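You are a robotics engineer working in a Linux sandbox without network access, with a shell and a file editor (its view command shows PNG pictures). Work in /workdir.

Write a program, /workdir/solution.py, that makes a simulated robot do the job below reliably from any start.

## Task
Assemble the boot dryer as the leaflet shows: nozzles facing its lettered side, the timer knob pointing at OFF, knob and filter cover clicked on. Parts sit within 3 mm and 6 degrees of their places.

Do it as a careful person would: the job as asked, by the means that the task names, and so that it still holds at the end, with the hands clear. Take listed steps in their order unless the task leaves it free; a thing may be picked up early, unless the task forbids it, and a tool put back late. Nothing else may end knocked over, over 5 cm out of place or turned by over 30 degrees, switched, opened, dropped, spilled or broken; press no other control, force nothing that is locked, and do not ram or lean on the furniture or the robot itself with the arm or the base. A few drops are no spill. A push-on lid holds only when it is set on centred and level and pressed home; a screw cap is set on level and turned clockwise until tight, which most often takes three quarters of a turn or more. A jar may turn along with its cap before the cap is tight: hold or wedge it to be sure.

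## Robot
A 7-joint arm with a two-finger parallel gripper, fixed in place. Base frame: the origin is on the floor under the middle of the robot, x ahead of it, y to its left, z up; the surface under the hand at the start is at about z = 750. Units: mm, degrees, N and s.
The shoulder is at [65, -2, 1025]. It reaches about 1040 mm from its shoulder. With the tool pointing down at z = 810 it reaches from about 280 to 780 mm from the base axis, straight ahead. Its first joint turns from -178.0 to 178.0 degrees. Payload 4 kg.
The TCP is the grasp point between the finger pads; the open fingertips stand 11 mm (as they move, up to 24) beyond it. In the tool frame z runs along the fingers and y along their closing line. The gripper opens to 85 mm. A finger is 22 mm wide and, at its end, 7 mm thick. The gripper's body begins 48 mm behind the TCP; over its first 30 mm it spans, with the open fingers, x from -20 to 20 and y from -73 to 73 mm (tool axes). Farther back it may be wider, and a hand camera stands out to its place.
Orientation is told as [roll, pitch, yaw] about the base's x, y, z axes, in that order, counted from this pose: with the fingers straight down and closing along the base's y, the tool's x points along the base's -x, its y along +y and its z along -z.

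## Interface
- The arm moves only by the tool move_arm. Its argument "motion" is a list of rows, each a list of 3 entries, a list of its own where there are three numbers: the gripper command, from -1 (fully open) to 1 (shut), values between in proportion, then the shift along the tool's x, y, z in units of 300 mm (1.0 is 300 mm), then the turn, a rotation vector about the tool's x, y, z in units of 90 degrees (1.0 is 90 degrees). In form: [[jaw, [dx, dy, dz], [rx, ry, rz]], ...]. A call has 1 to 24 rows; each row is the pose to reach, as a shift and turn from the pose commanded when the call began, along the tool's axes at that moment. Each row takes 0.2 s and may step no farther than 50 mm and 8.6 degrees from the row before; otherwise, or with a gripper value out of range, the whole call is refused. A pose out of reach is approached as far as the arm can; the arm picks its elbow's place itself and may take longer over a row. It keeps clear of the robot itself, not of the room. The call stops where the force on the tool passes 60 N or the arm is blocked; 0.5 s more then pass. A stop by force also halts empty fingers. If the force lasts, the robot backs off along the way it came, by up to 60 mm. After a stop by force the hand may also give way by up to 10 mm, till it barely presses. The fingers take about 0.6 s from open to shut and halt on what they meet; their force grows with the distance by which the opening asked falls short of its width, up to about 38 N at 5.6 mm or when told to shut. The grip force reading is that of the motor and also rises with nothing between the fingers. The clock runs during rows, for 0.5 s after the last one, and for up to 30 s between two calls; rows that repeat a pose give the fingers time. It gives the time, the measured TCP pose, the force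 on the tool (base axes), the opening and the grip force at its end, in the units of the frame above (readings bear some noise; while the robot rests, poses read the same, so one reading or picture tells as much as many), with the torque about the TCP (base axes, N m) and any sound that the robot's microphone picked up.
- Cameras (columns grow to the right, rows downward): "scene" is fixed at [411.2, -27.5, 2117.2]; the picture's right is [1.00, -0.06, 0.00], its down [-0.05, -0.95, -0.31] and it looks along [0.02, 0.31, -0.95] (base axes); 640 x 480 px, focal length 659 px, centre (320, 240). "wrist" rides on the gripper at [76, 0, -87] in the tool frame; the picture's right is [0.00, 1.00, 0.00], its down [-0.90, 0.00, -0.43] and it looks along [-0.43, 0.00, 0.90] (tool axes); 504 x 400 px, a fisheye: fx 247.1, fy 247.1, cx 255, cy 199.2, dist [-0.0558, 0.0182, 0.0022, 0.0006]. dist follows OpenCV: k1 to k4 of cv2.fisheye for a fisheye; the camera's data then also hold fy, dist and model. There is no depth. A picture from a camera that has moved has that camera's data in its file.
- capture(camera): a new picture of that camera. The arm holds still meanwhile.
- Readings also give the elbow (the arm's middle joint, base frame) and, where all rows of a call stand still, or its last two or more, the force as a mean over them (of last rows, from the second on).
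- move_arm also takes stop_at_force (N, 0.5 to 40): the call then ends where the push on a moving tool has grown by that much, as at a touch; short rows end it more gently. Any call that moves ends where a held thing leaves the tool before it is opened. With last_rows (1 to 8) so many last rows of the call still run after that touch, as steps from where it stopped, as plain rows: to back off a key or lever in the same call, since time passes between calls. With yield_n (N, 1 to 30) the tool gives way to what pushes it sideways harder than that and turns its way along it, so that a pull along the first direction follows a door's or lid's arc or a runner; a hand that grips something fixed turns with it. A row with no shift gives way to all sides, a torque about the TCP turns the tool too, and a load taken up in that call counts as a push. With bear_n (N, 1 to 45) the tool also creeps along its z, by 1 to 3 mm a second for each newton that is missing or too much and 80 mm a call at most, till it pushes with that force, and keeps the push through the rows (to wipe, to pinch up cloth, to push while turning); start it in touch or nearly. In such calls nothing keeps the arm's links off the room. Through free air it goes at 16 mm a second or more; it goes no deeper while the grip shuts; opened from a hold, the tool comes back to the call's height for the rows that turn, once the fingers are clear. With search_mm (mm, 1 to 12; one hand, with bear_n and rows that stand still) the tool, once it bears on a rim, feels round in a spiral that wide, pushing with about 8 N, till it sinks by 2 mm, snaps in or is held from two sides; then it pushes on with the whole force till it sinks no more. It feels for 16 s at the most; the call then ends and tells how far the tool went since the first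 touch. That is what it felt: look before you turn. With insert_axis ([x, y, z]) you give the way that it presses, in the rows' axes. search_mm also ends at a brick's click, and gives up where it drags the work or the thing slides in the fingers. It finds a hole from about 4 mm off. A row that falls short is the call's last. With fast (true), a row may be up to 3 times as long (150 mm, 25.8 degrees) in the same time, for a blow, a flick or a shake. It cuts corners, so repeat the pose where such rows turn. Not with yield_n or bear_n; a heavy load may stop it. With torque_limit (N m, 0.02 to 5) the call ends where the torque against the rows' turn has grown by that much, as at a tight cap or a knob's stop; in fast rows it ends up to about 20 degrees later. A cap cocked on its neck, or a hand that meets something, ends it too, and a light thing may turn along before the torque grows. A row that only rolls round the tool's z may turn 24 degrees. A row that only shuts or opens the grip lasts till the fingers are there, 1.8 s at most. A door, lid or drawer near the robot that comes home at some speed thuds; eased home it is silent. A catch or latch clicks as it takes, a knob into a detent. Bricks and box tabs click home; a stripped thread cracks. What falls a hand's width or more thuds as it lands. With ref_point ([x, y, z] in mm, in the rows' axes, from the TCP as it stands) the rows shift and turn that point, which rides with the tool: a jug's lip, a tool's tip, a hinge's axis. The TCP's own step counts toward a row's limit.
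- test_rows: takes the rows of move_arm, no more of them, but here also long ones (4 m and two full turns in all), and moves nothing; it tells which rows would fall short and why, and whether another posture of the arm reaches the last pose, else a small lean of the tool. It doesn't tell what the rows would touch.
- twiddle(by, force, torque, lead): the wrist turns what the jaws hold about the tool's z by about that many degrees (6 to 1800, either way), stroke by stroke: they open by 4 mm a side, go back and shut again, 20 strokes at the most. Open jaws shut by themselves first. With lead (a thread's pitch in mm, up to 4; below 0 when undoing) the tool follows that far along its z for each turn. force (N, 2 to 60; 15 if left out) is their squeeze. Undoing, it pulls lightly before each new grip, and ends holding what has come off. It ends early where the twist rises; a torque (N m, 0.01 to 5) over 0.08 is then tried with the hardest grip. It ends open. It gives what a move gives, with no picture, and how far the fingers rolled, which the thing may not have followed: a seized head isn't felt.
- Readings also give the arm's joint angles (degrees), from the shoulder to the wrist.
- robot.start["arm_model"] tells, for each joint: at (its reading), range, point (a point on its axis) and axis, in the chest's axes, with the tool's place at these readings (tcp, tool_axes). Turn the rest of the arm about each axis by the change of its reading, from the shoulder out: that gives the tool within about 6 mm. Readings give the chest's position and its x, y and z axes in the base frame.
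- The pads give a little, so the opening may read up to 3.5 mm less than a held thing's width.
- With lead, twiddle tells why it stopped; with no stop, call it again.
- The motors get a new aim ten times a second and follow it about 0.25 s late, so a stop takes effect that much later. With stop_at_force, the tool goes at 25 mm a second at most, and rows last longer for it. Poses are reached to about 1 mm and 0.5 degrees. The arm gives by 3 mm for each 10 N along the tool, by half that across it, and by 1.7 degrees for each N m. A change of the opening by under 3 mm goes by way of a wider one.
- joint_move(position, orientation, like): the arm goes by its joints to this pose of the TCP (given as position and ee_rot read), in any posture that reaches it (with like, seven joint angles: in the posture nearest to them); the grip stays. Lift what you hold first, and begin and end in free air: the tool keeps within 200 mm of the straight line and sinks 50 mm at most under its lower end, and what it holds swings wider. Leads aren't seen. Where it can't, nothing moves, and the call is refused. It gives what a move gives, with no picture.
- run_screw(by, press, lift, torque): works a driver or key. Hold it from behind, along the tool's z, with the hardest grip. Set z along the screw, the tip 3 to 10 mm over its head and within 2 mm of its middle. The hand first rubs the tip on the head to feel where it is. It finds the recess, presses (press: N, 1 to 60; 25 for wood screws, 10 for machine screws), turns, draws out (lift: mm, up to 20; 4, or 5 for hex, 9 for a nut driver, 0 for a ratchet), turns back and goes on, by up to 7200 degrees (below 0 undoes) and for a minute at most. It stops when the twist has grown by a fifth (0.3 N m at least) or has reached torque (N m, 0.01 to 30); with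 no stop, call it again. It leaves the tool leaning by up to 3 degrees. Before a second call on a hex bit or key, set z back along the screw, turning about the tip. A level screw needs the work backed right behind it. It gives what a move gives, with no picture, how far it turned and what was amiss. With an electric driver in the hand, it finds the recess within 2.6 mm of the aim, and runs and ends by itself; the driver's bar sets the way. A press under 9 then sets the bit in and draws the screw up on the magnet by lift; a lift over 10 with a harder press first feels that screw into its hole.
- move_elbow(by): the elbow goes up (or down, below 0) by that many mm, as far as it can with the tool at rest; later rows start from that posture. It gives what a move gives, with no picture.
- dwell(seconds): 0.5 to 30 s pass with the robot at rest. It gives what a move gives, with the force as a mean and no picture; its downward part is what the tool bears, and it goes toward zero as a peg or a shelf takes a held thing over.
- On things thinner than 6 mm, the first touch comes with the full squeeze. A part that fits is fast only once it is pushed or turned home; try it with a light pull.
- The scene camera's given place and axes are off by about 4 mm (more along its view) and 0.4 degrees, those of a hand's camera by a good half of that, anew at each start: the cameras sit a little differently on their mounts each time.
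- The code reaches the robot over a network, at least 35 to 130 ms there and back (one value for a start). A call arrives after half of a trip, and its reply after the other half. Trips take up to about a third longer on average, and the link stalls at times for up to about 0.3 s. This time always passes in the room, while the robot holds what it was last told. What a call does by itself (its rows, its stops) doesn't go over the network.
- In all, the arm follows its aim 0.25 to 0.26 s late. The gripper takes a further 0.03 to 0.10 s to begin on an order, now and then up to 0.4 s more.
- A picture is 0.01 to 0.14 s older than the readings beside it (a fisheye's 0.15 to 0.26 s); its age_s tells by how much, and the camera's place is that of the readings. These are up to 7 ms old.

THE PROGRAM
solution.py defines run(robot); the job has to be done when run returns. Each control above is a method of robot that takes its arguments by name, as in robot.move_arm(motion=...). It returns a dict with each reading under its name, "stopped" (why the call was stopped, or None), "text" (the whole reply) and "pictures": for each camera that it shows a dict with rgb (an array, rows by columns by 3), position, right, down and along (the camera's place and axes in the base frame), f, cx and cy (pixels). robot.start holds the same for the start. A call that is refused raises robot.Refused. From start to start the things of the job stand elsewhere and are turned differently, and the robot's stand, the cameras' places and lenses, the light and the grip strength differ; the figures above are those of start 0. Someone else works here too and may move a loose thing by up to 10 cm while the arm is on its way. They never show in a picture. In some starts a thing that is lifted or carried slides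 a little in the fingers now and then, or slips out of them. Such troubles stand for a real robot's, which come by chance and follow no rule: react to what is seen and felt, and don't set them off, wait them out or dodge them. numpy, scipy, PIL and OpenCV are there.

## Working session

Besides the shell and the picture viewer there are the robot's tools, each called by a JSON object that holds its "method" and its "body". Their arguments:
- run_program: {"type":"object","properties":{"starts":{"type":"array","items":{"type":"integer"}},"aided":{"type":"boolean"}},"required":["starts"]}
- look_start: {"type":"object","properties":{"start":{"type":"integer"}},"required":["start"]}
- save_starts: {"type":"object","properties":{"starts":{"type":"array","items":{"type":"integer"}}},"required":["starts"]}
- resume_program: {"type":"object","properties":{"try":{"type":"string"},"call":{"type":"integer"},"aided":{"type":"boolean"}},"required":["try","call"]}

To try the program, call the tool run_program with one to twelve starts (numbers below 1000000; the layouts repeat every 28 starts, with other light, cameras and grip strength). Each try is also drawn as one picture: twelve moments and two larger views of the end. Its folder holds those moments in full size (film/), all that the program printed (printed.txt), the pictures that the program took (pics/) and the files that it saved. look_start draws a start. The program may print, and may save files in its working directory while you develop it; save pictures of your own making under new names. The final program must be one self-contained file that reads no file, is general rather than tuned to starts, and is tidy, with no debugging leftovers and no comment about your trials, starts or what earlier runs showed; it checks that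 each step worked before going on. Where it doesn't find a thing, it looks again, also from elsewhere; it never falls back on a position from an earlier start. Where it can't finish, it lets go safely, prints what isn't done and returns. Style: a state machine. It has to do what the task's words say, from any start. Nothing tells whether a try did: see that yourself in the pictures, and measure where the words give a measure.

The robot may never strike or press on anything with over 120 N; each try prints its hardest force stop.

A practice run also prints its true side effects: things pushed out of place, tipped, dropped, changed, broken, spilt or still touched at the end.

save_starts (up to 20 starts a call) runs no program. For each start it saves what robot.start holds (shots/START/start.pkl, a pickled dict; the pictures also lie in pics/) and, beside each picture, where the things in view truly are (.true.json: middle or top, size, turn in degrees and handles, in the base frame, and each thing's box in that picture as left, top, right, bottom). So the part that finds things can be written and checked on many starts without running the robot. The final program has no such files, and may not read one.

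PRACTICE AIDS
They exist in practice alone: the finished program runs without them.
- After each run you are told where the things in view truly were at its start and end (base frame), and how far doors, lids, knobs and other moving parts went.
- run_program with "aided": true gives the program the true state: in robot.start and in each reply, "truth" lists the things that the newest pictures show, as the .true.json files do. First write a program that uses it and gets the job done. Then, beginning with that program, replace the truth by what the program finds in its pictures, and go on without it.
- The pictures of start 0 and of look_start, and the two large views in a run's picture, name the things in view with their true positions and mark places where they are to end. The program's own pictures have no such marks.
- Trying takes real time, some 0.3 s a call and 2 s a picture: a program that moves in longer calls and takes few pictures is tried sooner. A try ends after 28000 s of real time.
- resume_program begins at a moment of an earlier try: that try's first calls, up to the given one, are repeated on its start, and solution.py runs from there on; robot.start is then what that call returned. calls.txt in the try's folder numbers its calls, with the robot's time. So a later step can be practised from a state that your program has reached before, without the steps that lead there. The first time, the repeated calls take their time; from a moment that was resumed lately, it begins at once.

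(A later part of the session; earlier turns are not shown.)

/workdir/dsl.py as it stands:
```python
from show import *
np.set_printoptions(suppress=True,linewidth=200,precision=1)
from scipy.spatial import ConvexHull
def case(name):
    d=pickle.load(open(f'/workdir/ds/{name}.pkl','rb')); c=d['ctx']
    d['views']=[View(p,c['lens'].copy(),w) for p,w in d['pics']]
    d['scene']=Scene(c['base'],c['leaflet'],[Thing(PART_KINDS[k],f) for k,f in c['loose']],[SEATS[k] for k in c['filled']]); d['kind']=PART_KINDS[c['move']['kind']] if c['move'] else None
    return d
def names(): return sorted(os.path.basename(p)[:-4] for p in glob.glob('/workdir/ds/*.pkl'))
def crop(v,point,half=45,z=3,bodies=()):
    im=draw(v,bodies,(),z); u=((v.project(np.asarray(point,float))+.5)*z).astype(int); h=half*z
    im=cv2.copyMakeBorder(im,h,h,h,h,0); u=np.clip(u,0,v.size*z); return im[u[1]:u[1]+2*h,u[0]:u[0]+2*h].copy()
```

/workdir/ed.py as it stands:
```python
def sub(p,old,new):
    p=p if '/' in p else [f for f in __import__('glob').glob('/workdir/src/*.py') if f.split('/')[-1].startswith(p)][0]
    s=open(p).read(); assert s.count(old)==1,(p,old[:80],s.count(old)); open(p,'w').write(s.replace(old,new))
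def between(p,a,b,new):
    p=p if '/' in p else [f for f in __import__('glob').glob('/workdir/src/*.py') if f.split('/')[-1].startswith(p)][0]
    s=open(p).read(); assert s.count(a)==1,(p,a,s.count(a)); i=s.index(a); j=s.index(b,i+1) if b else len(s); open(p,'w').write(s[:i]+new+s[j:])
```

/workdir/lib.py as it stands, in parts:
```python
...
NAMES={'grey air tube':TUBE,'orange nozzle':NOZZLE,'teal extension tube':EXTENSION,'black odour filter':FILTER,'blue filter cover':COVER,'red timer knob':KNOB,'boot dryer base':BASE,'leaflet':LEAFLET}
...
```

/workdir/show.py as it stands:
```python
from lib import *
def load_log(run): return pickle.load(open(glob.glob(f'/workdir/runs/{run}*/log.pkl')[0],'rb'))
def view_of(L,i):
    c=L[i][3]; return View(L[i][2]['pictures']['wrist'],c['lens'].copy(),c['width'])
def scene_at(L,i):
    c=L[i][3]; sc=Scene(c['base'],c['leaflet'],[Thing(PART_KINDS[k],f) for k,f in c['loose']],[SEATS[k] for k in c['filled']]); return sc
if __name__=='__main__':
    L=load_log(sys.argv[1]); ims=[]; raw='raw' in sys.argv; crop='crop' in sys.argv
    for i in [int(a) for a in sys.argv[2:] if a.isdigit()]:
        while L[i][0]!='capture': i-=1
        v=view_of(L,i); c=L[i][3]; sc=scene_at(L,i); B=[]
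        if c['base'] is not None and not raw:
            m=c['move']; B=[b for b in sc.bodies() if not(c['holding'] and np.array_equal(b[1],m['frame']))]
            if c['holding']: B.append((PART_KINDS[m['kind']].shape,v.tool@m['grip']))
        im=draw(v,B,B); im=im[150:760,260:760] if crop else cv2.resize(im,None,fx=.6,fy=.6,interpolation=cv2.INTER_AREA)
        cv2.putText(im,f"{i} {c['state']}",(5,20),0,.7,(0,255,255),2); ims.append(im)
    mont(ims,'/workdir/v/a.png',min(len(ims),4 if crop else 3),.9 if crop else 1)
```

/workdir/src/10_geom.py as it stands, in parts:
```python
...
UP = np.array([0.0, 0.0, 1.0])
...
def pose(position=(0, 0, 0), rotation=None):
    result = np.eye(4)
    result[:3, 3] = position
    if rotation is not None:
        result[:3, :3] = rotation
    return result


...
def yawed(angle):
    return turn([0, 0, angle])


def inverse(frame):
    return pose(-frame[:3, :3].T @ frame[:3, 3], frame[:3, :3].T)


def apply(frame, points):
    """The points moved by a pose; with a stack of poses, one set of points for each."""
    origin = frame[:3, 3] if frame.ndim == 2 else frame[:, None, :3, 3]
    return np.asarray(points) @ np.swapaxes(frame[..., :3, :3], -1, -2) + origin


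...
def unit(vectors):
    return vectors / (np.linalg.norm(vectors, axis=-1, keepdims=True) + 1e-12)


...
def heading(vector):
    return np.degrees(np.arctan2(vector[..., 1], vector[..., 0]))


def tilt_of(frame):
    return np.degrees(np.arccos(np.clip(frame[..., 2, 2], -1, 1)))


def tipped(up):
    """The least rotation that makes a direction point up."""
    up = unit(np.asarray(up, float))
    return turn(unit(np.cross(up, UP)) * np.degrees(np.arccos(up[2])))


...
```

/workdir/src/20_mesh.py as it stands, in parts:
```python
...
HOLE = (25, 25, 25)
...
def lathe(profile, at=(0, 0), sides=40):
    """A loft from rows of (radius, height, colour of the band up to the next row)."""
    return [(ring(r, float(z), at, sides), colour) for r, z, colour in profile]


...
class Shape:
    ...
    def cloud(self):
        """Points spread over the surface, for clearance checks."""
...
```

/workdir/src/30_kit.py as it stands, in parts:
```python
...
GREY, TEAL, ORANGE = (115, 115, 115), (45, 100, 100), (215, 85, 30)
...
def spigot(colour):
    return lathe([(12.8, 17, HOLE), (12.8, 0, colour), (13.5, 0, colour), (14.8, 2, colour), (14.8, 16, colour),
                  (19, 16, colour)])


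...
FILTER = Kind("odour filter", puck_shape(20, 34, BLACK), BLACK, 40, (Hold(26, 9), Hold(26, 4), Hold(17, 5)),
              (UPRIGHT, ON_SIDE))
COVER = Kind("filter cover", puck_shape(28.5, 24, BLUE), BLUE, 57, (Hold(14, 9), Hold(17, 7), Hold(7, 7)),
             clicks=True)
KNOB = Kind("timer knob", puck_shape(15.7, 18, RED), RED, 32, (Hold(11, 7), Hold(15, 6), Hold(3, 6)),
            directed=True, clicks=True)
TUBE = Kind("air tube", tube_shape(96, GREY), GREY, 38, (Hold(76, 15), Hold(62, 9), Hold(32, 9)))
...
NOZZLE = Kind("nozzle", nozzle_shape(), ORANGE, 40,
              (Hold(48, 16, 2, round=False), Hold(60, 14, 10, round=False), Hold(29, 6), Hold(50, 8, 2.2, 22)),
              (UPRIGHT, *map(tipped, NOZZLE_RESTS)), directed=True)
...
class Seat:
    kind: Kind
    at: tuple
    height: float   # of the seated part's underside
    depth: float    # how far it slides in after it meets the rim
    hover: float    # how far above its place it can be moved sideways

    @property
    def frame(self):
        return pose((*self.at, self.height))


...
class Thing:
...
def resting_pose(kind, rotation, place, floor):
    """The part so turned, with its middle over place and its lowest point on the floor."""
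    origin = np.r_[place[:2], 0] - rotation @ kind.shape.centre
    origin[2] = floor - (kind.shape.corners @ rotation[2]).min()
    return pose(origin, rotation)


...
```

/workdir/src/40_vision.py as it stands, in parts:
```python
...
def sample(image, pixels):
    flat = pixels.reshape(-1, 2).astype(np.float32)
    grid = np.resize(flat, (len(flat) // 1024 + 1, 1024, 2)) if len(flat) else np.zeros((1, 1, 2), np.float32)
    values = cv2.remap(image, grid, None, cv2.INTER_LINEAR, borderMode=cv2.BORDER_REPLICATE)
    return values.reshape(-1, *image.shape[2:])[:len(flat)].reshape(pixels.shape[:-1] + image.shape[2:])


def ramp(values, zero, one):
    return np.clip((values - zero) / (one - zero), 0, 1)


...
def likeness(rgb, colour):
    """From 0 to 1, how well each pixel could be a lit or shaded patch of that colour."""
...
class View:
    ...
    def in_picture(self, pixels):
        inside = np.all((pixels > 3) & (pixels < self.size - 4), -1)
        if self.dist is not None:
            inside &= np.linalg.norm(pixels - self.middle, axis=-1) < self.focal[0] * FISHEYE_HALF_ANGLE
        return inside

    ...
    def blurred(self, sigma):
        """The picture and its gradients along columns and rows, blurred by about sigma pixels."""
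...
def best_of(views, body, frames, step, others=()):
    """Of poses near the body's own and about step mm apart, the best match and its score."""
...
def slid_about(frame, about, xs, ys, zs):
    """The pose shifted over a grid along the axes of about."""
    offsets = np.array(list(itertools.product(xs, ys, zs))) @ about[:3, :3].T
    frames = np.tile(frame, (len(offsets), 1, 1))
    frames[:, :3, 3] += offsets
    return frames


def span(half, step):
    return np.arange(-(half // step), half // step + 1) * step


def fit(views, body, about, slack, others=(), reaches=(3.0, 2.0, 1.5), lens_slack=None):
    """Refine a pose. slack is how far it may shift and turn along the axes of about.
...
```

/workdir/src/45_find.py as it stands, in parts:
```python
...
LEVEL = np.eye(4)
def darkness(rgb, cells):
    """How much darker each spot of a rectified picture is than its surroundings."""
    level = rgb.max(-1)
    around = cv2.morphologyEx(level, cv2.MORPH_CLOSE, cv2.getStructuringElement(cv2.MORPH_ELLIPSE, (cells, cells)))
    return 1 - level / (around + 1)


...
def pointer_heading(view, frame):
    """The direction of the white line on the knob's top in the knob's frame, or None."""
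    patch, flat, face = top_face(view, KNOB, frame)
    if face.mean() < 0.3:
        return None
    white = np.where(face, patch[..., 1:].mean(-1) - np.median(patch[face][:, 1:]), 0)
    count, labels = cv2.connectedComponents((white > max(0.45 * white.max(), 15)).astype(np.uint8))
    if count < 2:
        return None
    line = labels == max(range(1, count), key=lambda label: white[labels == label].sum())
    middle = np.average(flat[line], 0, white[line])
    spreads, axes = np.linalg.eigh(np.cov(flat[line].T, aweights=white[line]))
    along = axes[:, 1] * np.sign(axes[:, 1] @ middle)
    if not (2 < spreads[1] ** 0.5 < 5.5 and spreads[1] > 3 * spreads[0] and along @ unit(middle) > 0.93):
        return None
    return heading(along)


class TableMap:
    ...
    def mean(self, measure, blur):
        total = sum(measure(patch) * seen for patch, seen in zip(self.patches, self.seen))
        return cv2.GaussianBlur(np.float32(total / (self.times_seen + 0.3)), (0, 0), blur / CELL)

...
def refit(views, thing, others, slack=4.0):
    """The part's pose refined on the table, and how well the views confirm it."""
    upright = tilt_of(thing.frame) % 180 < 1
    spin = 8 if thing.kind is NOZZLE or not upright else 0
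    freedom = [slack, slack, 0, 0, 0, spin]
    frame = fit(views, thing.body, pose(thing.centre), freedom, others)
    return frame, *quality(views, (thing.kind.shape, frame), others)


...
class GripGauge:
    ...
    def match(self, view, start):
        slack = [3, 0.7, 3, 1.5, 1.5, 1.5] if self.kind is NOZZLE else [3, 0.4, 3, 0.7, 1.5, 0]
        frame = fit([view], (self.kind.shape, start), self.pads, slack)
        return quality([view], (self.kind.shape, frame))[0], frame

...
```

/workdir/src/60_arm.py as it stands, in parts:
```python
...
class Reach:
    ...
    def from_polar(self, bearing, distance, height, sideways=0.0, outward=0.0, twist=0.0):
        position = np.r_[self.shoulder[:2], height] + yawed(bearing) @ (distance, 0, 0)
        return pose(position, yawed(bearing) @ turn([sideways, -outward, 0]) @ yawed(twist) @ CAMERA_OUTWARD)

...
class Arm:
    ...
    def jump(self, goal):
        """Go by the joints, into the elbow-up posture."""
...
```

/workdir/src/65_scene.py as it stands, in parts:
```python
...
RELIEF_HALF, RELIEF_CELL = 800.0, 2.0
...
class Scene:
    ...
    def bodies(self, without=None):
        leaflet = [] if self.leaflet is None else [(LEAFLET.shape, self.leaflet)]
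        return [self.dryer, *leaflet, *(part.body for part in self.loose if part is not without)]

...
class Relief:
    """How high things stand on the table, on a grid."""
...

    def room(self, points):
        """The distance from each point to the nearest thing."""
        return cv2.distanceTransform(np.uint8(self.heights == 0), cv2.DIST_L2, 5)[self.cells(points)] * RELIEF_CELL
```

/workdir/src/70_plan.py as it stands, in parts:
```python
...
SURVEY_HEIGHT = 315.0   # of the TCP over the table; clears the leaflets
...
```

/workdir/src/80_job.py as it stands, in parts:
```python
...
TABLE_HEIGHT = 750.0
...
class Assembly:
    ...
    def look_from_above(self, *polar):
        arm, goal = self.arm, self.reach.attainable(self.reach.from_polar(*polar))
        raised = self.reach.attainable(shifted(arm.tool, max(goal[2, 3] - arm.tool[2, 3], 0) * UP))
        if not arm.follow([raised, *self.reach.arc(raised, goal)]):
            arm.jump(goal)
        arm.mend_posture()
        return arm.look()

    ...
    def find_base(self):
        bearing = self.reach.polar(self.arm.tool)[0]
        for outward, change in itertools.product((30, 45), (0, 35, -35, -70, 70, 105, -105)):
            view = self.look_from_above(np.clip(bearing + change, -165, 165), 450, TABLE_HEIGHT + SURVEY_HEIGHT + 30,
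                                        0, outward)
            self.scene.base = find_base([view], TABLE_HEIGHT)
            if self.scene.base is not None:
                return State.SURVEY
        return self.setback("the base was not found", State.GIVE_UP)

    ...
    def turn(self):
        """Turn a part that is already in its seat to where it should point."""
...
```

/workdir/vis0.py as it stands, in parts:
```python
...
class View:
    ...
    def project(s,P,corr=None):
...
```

View /workdir/v/a.png

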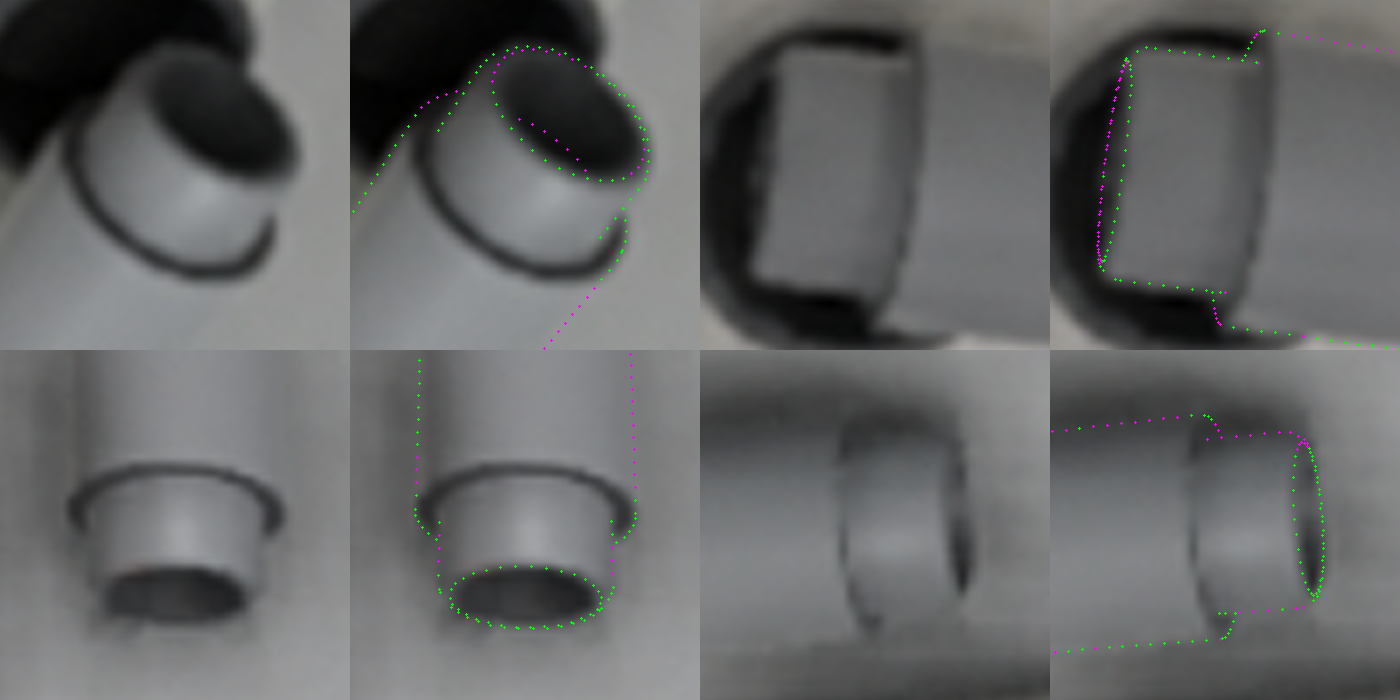

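```bash
cd /workdir; cat > p3.py <<'EOF'
from ed import *
sub('30','''    return lathe([(12.8, 17, HOLE), (12.8, 0, colour), (13.5, 0, colour), (14.8, 2, colour), (14.8, 16, colour),
''','''    shade = tuple(value // 2 for value in colour)
    return lathe([(12.8, 17, HOLE), (12.8, 0, colour), (13.5, 0, colour), (14.8, 2, colour), (14.8, 16, shade),
''')
sub('30','''    kind: Kind
    frame: np.ndarray

''','''    kind: Kind
    frame: np.ndarray
    propped: bool = False       # it does not lie freely on the table

''')
sub('45','''    upright = tilt_of(thing.frame) % 180 < 1
    spin = 8 if thing.kind is NOZZLE or not upright else 0
    freedom = [slack, slack, 0, 0, 0, spin]
''','''    spin = 8 if thing.kind is NOZZLE or tilt_of(thing.frame) % 180 > 1 else 0
    freedom = [slack, slack, 1, 2, 2, spin] if thing.propped else [slack, slack, 0, 0, 0, spin]
''')
sub('80','''            view = self.look_from_above(np.clip(bearing + change, -165, 165), 450, TABLE_HEIGHT + SURVEY_HEIGHT + 30,
                                        0, outward)
            self.scene.base = find_base([view], TABLE_HEIGHT)
''','''            polar = np.clip(bearing + change, -165, 165), 450, TABLE_HEIGHT + SURVEY_HEIGHT + 30, 0, outward
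            self.arm.jump(self.reach.from_polar(*polar))
            self.scene.base = find_base([self.look_from_above(*polar)], TABLE_HEIGHT)
''')
sub('45','''    if count < 2:
        return None
    line = labels == max(range(1, count), key=lambda label: white[labels == label].sum())
''','''    line = labels == max(range(1, count), key=lambda label: white[labels == label].sum(), default=-1)
    if line.sum() < 20:
        return None
''')
EOF
python p3.py
cat > src/47_fallen.py <<'EOF'
# ----------------------------------------------------------------------------
# Finding fallen parts, which may lie in any way on the table or on other things.
# ----------------------------------------------------------------------------

UNSURE = 0.35


def cube(middle, half, cell):
    ticks = span(half, cell)
    return middle + np.stack(np.meshgrid(ticks, ticks, ticks, indexing="ij"), -1)


@lru_cache(maxsize=None)
def attitudes(spins):
    """Rotations about 15 degrees apart, with so many turns about the part's own axis."""
    angles = [(azimuth, tilt, spin) for tilt in range(0, 181, 15)
              for azimuth in np.linspace(0, 360, max(round(24 * np.sin(np.radians(tilt))), 1), endpoint=False)
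              for spin in np.linspace(0, 360, spins, endpoint=False)]
    return Rotation.from_euler("ZXZ", angles, degrees=True).as_matrix()


def colour_evidence(view, colour, others):
    """For each pixel, from 0 to 1, whether it shows that colour and no known thing accounts for it."""
    like = view.like(colour) * (1 if np.ptp(colour) else ramp(darkness(view.blurred(0.7)[0], 71), 0.3, 0.55))
    like = cv2.dilate(np.float32(like), np.ones((3, 3)))
    alike = [(loft, frame) for shape, frame in others for loft in shape.lofts
             if any(band and likeness(np.float32(band), colour) > 0.5 for _, band in loft)]
    covered = np.zeros(like.shape, np.uint8)
    for loft, frame in alike + [(loft, frame) for shape, frame in view.blockers for loft in shape.lofts]:
        pixels = view.project(apply(frame, np.vstack([points for points, _ in loft])))
        cv2.fillConvexPoly(covered, cv2.convexHull(pixels.round().astype(np.int32)), 1)
    return np.where(cv2.dilate(covered, np.ones((5, 5))), np.minimum(like, UNSURE), like)


def poses_by_colour(views, kind, middle, half, floor, others):
    """For each of the likeliest places, the poses in which the part best fills a patch of its colour."""
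    evidence = [colour_evidence(view, kind.colour, others) for view in views]

    def coloured(points):
        pixels = [view.project(points) for view in views]
        return np.mean([np.where(view.in_picture(at), sample(image, at), UNSURE)
                        for view, image, at in zip(views, evidence, pixels)], 0, dtype=np.float32)

    shape, cell = kind.shape, 3.0
    space = cube(np.r_[middle[:2], floor + half + 5], half, 6)[:, :, :45]
    blobs = gaussian_filter(coloured(space), shape.radius / 20, mode="nearest")
    rotations = attitudes(24 if kind is NOZZLE else 1)
    points = (shape.cloud[::len(shape.cloud) // 50] - shape.centre) @ np.swapaxes(rotations, 1, 2)
    shifts = cube(0, 12, cell if len(rotations) < 500 else 2 * cell).reshape(-1, 3)
    for _ in range(4):
        place = space.reshape(-1, 3)[blobs.argmax()]
        if blobs.max() < UNSURE:
            return
        blobs[np.linalg.norm(space - place, axis=-1) < 1.3 * shape.radius] = 0
        nearby = cube(place, shape.radius + 18, cell)
        volume = coloured(nearby) * (nearby[..., 2] > floor - 4)
        strides = np.array(volume.strides) // volume.itemsize
        cells = np.int32((points / cell).round() @ strides) + volume.size // 2
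        scores = np.array([volume.ravel()[cells + int(shift @ strides / cell)].mean(1) for shift in shifts])
        best = np.argsort(-scores.max(0))[:40]
        yield [pose(place + shifts[scores[:, k].argmax()] - rotations[k] @ shape.centre, rotations[k]) for k in best]


def tube_likeness(view, centres, axes):
    """Roughly, how well the picture shows the sides and rims of air tubes with these centres and axes."""
    side = unit(np.cross(axes, view.eye - centres))
    middle = view.project(centres)
    basis = np.stack([view.project(centres + way) - middle for way in (axes, side, np.cross(side, axes))], 1)
    sides = [(along, across, 0) for along in (-24, -2, 20, 42) for across in (-19, 19)]
    rims = [(along, radius * across, radius * towards) for along, radius in ((-48, 14), (-32, 19), (48, 19))
            for across, towards in ((-0.5, 0.87), (0.5, 0.87))]
    pixels = middle[:, None] + np.float32(sides + rims) @ np.float32(basis)
    gx, gy = (sample(image.mean(-1), pixels) for image in view.blurred(1.4)[1:])
    nx, ny = unit(basis[:, 1]).T[..., None]
    across, along = (gx * nx + gy * ny) ** 2, (gx * ny - gy * nx) ** 2
    agreement = np.hstack([across[:, :len(sides)], along[:, len(sides):]]) / (across + along + 8)
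    inside = sample(view.like(GREY), middle[:, None] + np.float32([[-20], [10], [35]]) * basis[:, None, 0])
    return np.where(view.in_picture(middle), agreement.mean(1) * inside.mean(1), UNSURE / 2)


def poses_at_rest(views, middle, half, relief):
    """For each of the likeliest places, poses of an air tube that rests on what is there. Its grey is the table's."""
    shape, ticks = TUBE.shape, span(half, 4)
    places = np.dstack([*np.meshgrid(middle[0] + ticks, middle[1] + ticks), np.zeros((len(ticks),) * 2)]).reshape(-1, 3)
    places = places[relief.room(places) < shape.radius + 1e9]
    found = []
    for azimuth in range(0, 360, 10):
        rotations = np.array([yawed(azimuth) @ turn([tilt, 0, 0]) for tilt in range(0, 181, 10)])
        heights = np.array([relief.resting_heights((shape.cloud - shape.centre) @ rotation.T, middle, ticks).ravel() for rotation in rotations])
        around = np.pad(heights, ((1, 1), (0, 0)), constant_values=-1e9 if azimuth else 1e9)
        tilts, where = np.nonzero((heights <= around[:-2]) & (heights <= around[2:]))
        centres = np.c_[places[where, :2], heights[tilts, where]]
        scores = np.mean([tube_likeness(view, centres, rotations[tilts, :, 2]) for view in views], 0)
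        found += [(scores[k], centres[k], rotations[tilts[k]]) for k in np.argsort(-scores)[:300]]
    found.sort(key=lambda match: -match[0])
    for _ in range(8):
        near = [np.linalg.norm(centre - found[0][1]) < 30 for _, centre, _ in found]
        poses = [pose(centre - rotation @ shape.centre, rotation) for _, centre, rotation in itertools.compress(found, near)]
        yield poses[:6] + [Thing(TUBE, frame).reversed for frame in poses[:3]]
        found = [match for match, taken in zip(found, near) if not taken]


def laid_down(kind, frame, floor):
    """The part in that pose, or in one of its resting poses on the table if that is close to it."""
    part, up = Thing(kind, frame, True), frame[2, :3]
    if kind is not NOZZLE:
        part.frame = frame = frame @ pose(-0 * UP, yawed(heading(up) - 90))
        up = frame[2, :3]
    rest = max(kind.rests, key=lambda rotation: rotation[2] @ up)
    resting = resting_pose(kind, tipped(frame[:3, :3] @ rest[2]) @ frame[:3, :3], part.centre, floor)
    close = np.linalg.norm(apply(resting, kind.shape.corners) - apply(frame, kind.shape.corners), axis=1).max() < 6
    return Thing(kind, resting) if close else part


def find_fallen(views, kind, middle, half, relief, others):
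    """Parts of a kind in any pose around a place, as (score, thing)."""
    shape, found, ticks = kind.shape, [], span(4, 2)
    groups = (poses_at_rest(views, middle, half, relief) if kind is TUBE else
              poses_by_colour(views, kind, middle, half, relief.floor, others))
    for starts in groups:
        rough = [best_of(views, (shape, start), slid_about(start, LEVEL, ticks, ticks, ticks), 3) for start in starts]
        for frame, _ in sorted(rough, key=lambda match: -match[1])[:3]:
            frame = fit(views, (shape, frame), pose(apply(frame, shape.centre)), [4, 4, 4, 8, 8, 8], others, (4, 3, 2, 1.5))
            part = laid_down(kind, frame, relief.floor)
            part.frame, score, weight = refit(views, part, others)
            found.append((score * weight / (weight + 0.2), part))
    return found


EOF
python - <<'EOF'
from ed import *
sub('10','from scipy.spatial import ConvexHull\n','from scipy.ndimage import gaussian_filter\nfrom scipy.spatial import ConvexHull\n')
sub('65','''    def room(self, points):''','''    def resting_heights(self, points, middle, ticks):
        """The height of the origin of a cloud of points that is let down at each place of a square grid."""
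        points = points[np.argsort(points[:, 2])]
        points = points[np.unique((points[:, :2] / 5).round(), axis=0, return_index=True)[1]]
        stride = round((ticks[1] - ticks[0]) / RELIEF_CELL)
        padded, size = np.pad(self.heights, 200), stride * len(ticks)
        corners = np.int32((points[:, :2] + middle[:2] + ticks[0] - self.corner) / RELIEF_CELL) + 200
        heights = np.zeros((len(ticks),) * 2, np.float32)
        for (column, row), depth in zip(corners, np.float32(points[:, 2])):
            np.maximum(heights, padded[row:row + size:stride, column:column + size:stride] - depth, out=heights)
        return heights + self.floor

    def room(self, points):''')
EOF
cat > t22.py <<'EOF'
# python t22.py colours [cases] : find_fallen on the saved search views
from dsl import *
seen=set(); ims=[]
for n in names():
    if len(sys.argv)>2 and not any(n.endswith('_'+a) for a in sys.argv[2:]): continue
    d=case(n); sc=d['scene']; k=d['kind']; b=inverse(sc.base)
    T=[t for t in d['lost'] if NAMES[t['name']] is k and t['centre'][2]>700]
    if not T or T[0]['name'].split()[0] not in sys.argv[1]: continue
    V=d['views'][:4]; mid=np.r_[apply(pose(d['at']),(0,0,0))[:2],sc.floor]; rel=Relief(sc,np.vstack([apply(f,s.cloud) for s,f in sc.bodies()]))
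    t0=time.time(); F=sorted(find_fallen(V,k,mid,260,rel,sc.bodies()),key=lambda f:-f[0]); dt=time.time()-t0
    cen=lambda p:apply(p.frame,(0,-9.5,41.5)) if k is NOZZLE else p.centre
    near=lambda p:min(T,key=lambda t:np.linalg.norm(cen(p)-t['centre']))
    def ok(p):
        t=near(p); e=abs(tilt_of(p.frame)-t['tilt']); e=min(e,abs(180-tilt_of(p.frame)-t['tilt'])) if k in(FILTER,COVER,KNOB) else e
        return np.linalg.norm(cen(p)-t['centre'])<5 and e<8
    sunk=lambda p:np.mean(apply(p.frame,k.shape.cloud)[:,2]<rel.heights[rel.cells(apply(p.frame,k.shape.cloud))]+rel.floor-4)
    G=[f for f in F if ok(f[1])]; B=[f for f in F if np.linalg.norm(cen(f[1])-near(f[1])['centre'])>15 and sunk(f[1])<.15]; W=[f for f in F if not ok(f[1]) and np.linalg.norm(cen(f[1])-near(f[1])['centre'])<=15]
    t=near(G[0][1]) if G else T[0]
    print(n[4:],t['name'][:4],apply(b,t['centre']).round().astype(int),t['tilt'],'| ok %.2f e%.1f/%.0f %s s%.2f'%(G[0][0],np.linalg.norm(cen(G[0][1])-t['centre']),tilt_of(G[0][1].frame),'P'*G[0][1].propped,sunk(G[0][1])) if G else '| MISS','| near %.2f/%.0f'%(W[0][0],tilt_of(W[0][1].frame)) if W else '','| false %.2f'%B[0][0] if B else '',apply(b,B[0][1].centre).round().astype(int) if B and B[0][0]>.3 else '','%.0fs'%dt,flush=True)
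EOF
export OMP_NUM_THREADS=1; (timeout 550 python t22.py black,blue,red,teal,orange > o1 2>&1 &  timeout 550 python t22.py grey > o2 2>&1; wait); cat o1 o2
```

```text
11_051 blac [-23 -28  70] 0 | ok 0.90 e1.0/180 P s0.00 | near 0.48/180 | false 0.26  4s
11_090 blac [-23 -28  70] 0 | ok 0.90 e1.0/180 P s0.00 | near 0.49/179 | false 0.27  4s
11_125 red  [-113 -142   10] 0 | ok 0.89 e1.0/180  s0.00 | near 0.72/122 | false 0.48 [ 50 179  99] 2s
12_047 blac [ 3 38 83] 41 | MISS  | false 0.20  3s
12_307 teal [-50  -7  84] 0 | ok 0.54 e1.1/0 P s0.00 | near 0.28/178 | false 0.00  3s
13_046 blac [-150 -146   17] 0 | ok 0.94 e1.4/0  s0.00  | false 0.31 [-433 -117   12] 3s
13_189 red  [  -2 -116    9] 0 | MISS  | false 0.24  2s
13_215 red  [  1 -70  61] 0 | ok 0.89 e0.8/1 P s0.00 | near 0.59/143   3s
14_067 blue [10  2 80] 43 | ok 0.66 e1.7/44 P s0.00 | near 0.34/145 | false 0.14  4s
14_107 red  [ -38 -147   15] 86 | ok 0.75 e1.2/90  s0.00    3s
14_518 teal [-183   65   19] 90 | ok 0.68 e1.6/90  s0.00 | near 0.25/83 | false 0.24  4s
14_586 teal [-88  37  94] 19 | ok 0.64 e2.4/22 P s0.28 | near 0.26/22 | false 0.17  6s
14_628 teal [-87  38  94] 19 | ok 0.63 e2.2/21 P s0.28 | near 0.21/25 | false 0.26  5s
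17_067 blue [ 24 -12  74] 24 | ok 0.73 e0.3/23 P s0.00 | near 0.47/146 | false 0.16  3s
17_531 oran [241  39  19] 89 | ok 0.67 e2.7/87 P s0.00 | near 0.25/42 | false 0.23  5s
17_567 oran [276  91  23] 98 | ok 0.71 e2.0/97 P s0.00  | false 0.21  4s
1_086 red  [-10 -64  68] 90 | ok 0.71 e1.2/88 P s0.00 | near 0.41/49   3s
21_222 teal [-81  43 167] 0 | ok 0.72 e1.7/1 P s0.04  | false 0.10  5s
3_047 blac [-25 -65  72] 90 | ok 0.88 e1.7/90 P s0.00 | near 0.30/11 | false 0.30  3s
3_115 blue [  7 -38  80] 43 | ok 0.64 e1.8/137 P s0.00 | near 0.17/44 | false 0.23  4s
3_156 red  [-156 -102    9] 180 | ok 0.76 e2.9/3 P s0.00 | near 0.75/8   2s
3_189 red  [-156 -102    9] 180 | MISS  | false 0.21  2s
3_435 teal [-55 144  33] 0 | ok 0.77 e1.8/0  s0.00 | near 0.46/177 | false 0.22  5s
4_050 blac [-25  -2  71] 90 | ok 0.34 e1.8/86 P s0.01 | near 0.29/160 | false 0.22  4s
4_090 red  [ -33 -108    8] 180 | ok 0.72 e3.2/6 P s0.00 | near 0.68/14   2s
4_259 teal [ 81  44 166] 0 | ok 0.73 e0.9/0 P s0.05 | near 0.28/180 | false 0.13  5s
6_048 blac [-192  -19   17] 180 | ok 0.91 e1.0/0  s0.00  | false 0.32 [-361  -96   40] 3s
6_092 blue [ 2 44 83] 29 | ok 0.66 e1.0/30 P s0.14 | near 0.30/113 | false 0.18  4s
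6_132 red  [-11 -63  67] 86 | ok 0.78 e2.0/94 P s0.00 | near 0.35/128   3s
6_163 red  [-11 -63  67] 86 | MISS  | false 0.83 [-539   53   14] 2s
6_181 red  [-11 -63  67] 86 | MISS  | false 0.79 [-540   53   14] 2s
6_199 red  [-11 -63  67] 86 | MISS  | false 0.75 [-541   53   13] 2s
6_234 red  [-11 -63  67] 86 | MISS  | false 0.70 [-192  -26   15] 3s
6_419 teal [150  93  19] 90 | ok 0.76 e0.8/90  s0.00 | near 0.41/98 | false 0.38 [164  85  25] 4s
7_068 blue [ 1 34 81] 11 | MISS | near 0.38/140 | false 0.21  4s
9_046 blac [107 134  20] 90 | ok 0.90 e1.5/90  s0.00  | false 0.38 [379  20  49] 3s
9_106 blue [ 7 36 82] 28 | ok 0.68 e1.3/28 P s0.15 | near 0.19/38   4s
11_283 grey [36 45 92] 95 | ok 0.65 e1.1/96 P s0.00 | near 0.45/92 | false 0.50 [51 45 90] 12s
12_104 grey [ -87 -171   18] 90 | ok 0.65 e2.0/90  s0.00  | false 0.24  11s
12_166 grey [ 88 130  18] 90 | MISS  | false 0.38 [ 95 146  19] 12s
12_204 grey [-141   45   18] 90 | ok 0.62 e1.4/90  s0.00 | near 0.35/89 | false 0.26  11s
13_267 grey [-208   52   19] 90 | ok 0.39 e3.8/90  s0.00  | false 0.27  11s
13_319 grey [52  2 82] 104 | ok 0.68 e1.2/104 P s0.00 | near 0.30/102 | false 0.26  12s
13_356 grey [52  2 82] 104 | ok 0.62 e1.1/105 P s0.00 | near 0.40/80 | false 0.24  12s
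14_355 grey [ -32 -138   19] 90 | ok 0.72 e0.8/90  s0.00  | false 0.33 [-117 -281   12] 12s
14_400 grey [161  58  18] 90 | ok 0.59 e1.1/90  s0.00 | near 0.16/90 | false 0.24  11s
14_438 grey [ 34 119  19] 90 | ok 0.57 e1.0/90  s0.00 | near 0.35/90 | false 0.41 [ 51 119  19] 12s
14_480 grey [161  57  18] 90 | ok 0.50 e1.1/90  s0.00 | near 0.36/90 | false 0.29  12s
17_284 grey [-153   15   18] 90 | ok 0.41 e3.6/94 P s0.03 | near 0.31/90 | false 0.28  12s
17_341 grey [-153   15   18] 90 | MISS  | false 0.30  12s
17_384 grey [-155   18   18] 90 | ok 0.36 e2.2/90  s0.00  | false 0.26  12s
1_109 grey [ 81  42 102] 0 | MISS | near 0.37/180 | false 0.28  11s
1_147 grey [183 165  19] 90 | MISS | near 0.40/180 | false 0.31 [-132  205   58] 11s
21_120 grey [ -40 -152   19] 90 | ok 0.63 e2.0/90  s0.00  | false 0.22  11s
21_182 grey [ -40 -152   19] 90 | ok 0.58 e1.9/90  s0.00  | false 0.31 [ -46 -134   19] 11s
3_292 grey [ -1  36 100] 0 | MISS | near 0.24/90 | false 0.27  9s
3_329 grey [-49  70 100] 0 | ok 0.66 e1.4/0 P s0.00 | near 0.41/180 | false 0.30  9s
3_383 grey [ 50 114  43] 125 | ok 0.35 e4.7/120 P s0.00 | near 0.41/86 | false 0.30 [ -2  35 126] 10s
4_201 grey [ 81 -43 101] 0 | MISS | near 0.38/0 | false 0.29  10s
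6_257 grey [-38 127  19] 90 | MISS  | false 0.31 [-41 145  19] 10s
6_293 grey [-38 127  19] 90 | MISS | near 0.33/90 | false 0.33 [-45 -38 110] 9s
6_346 grey [214 187  19] 90 | ok 0.64 e0.5/90  s0.00  | false 0.42 [-36 144  19] 10s
7_128 grey [ 16 132  47] 0 | ok 0.65 e2.1/0  s0.00  | false 0.21  10s
7_151 grey [-81  44 101] 0 | MISS | near 0.38/10 | false 0.31 [ 61 214  49] 9s
9_163 grey [-80 -43 102] 0 | ok 0.71 e1.5/0 P s0.01 | near 0.42/180 | false 0.23  9s
9_200 grey [  71 -123   48] 0 | ok 0.70 e1.6/0  s0.00 | near 0.38/180 | false 0.23  9s
```

```bash
cd /workdir && ls && wc -l src/*.py && cat build.sh && ls runs | tail -30
```

```text
__pycache__
build.sh
c1.py
c2.py
c3.py
cal0.pkl
cal_base.py
calib.py
data_a.pkl
data_c.pkl
det.sh
det2.sh
ds
dsl.py
ed.py
exp
explore_lib.py
fit0.py
lib.py
mg.py
mk2.py
mk3.py
mkdata.py
mont.py
o1
o2
p1.py
p2.py
p3.py
pics
runs
shots
show.py
show2.py
solution.py
src
src_v1
start0
t1.py
t10.py
t11.py
t12.py
t13.out
t13.py
t14.py
t15.py
t16.py
t17.py
t18.py
t19.py
t2.py
t20.py
t21.py
t22.py
t3.py
t4.cache
t4.py
t5.py
t6.py
t7.py
t8.py
t9.py
tl.py
truth.py
v
vis0.py
    88 src/10_geom.py
   117 src/20_mesh.py
   208 src/30_kit.py
   269 src/40_vision.py
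   240 src/45_find.py
   129 src/47_fallen.py
   205 src/60_arm.py
   136 src/65_scene.py
   344 src/70_plan.py
   532 src/80_job.py
  2268 total
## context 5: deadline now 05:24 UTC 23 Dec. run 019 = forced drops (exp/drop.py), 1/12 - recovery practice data
#!/bin/bash
cd /workdir; cat src/*.py > solution.py
if [ "$1" = dev ]; then cat exp/shim.py $2 >> solution.py; fi
python -m py_compile solution.py && wc -l solution.py
018_start23
018_start24
018_start25
018_start26
018_start27
018_start8
019_start1
019_start10
019_start11
019_start12
019_start2
019_start21
019_start3
019_start4
019_start5
019_start6
019_start7
019_start9
020_start1
020_start11
020_start12
020_start13
020_start14
020_start17
020_start21
020_start3
020_start4
020_start6
020_start7
020_start9
```

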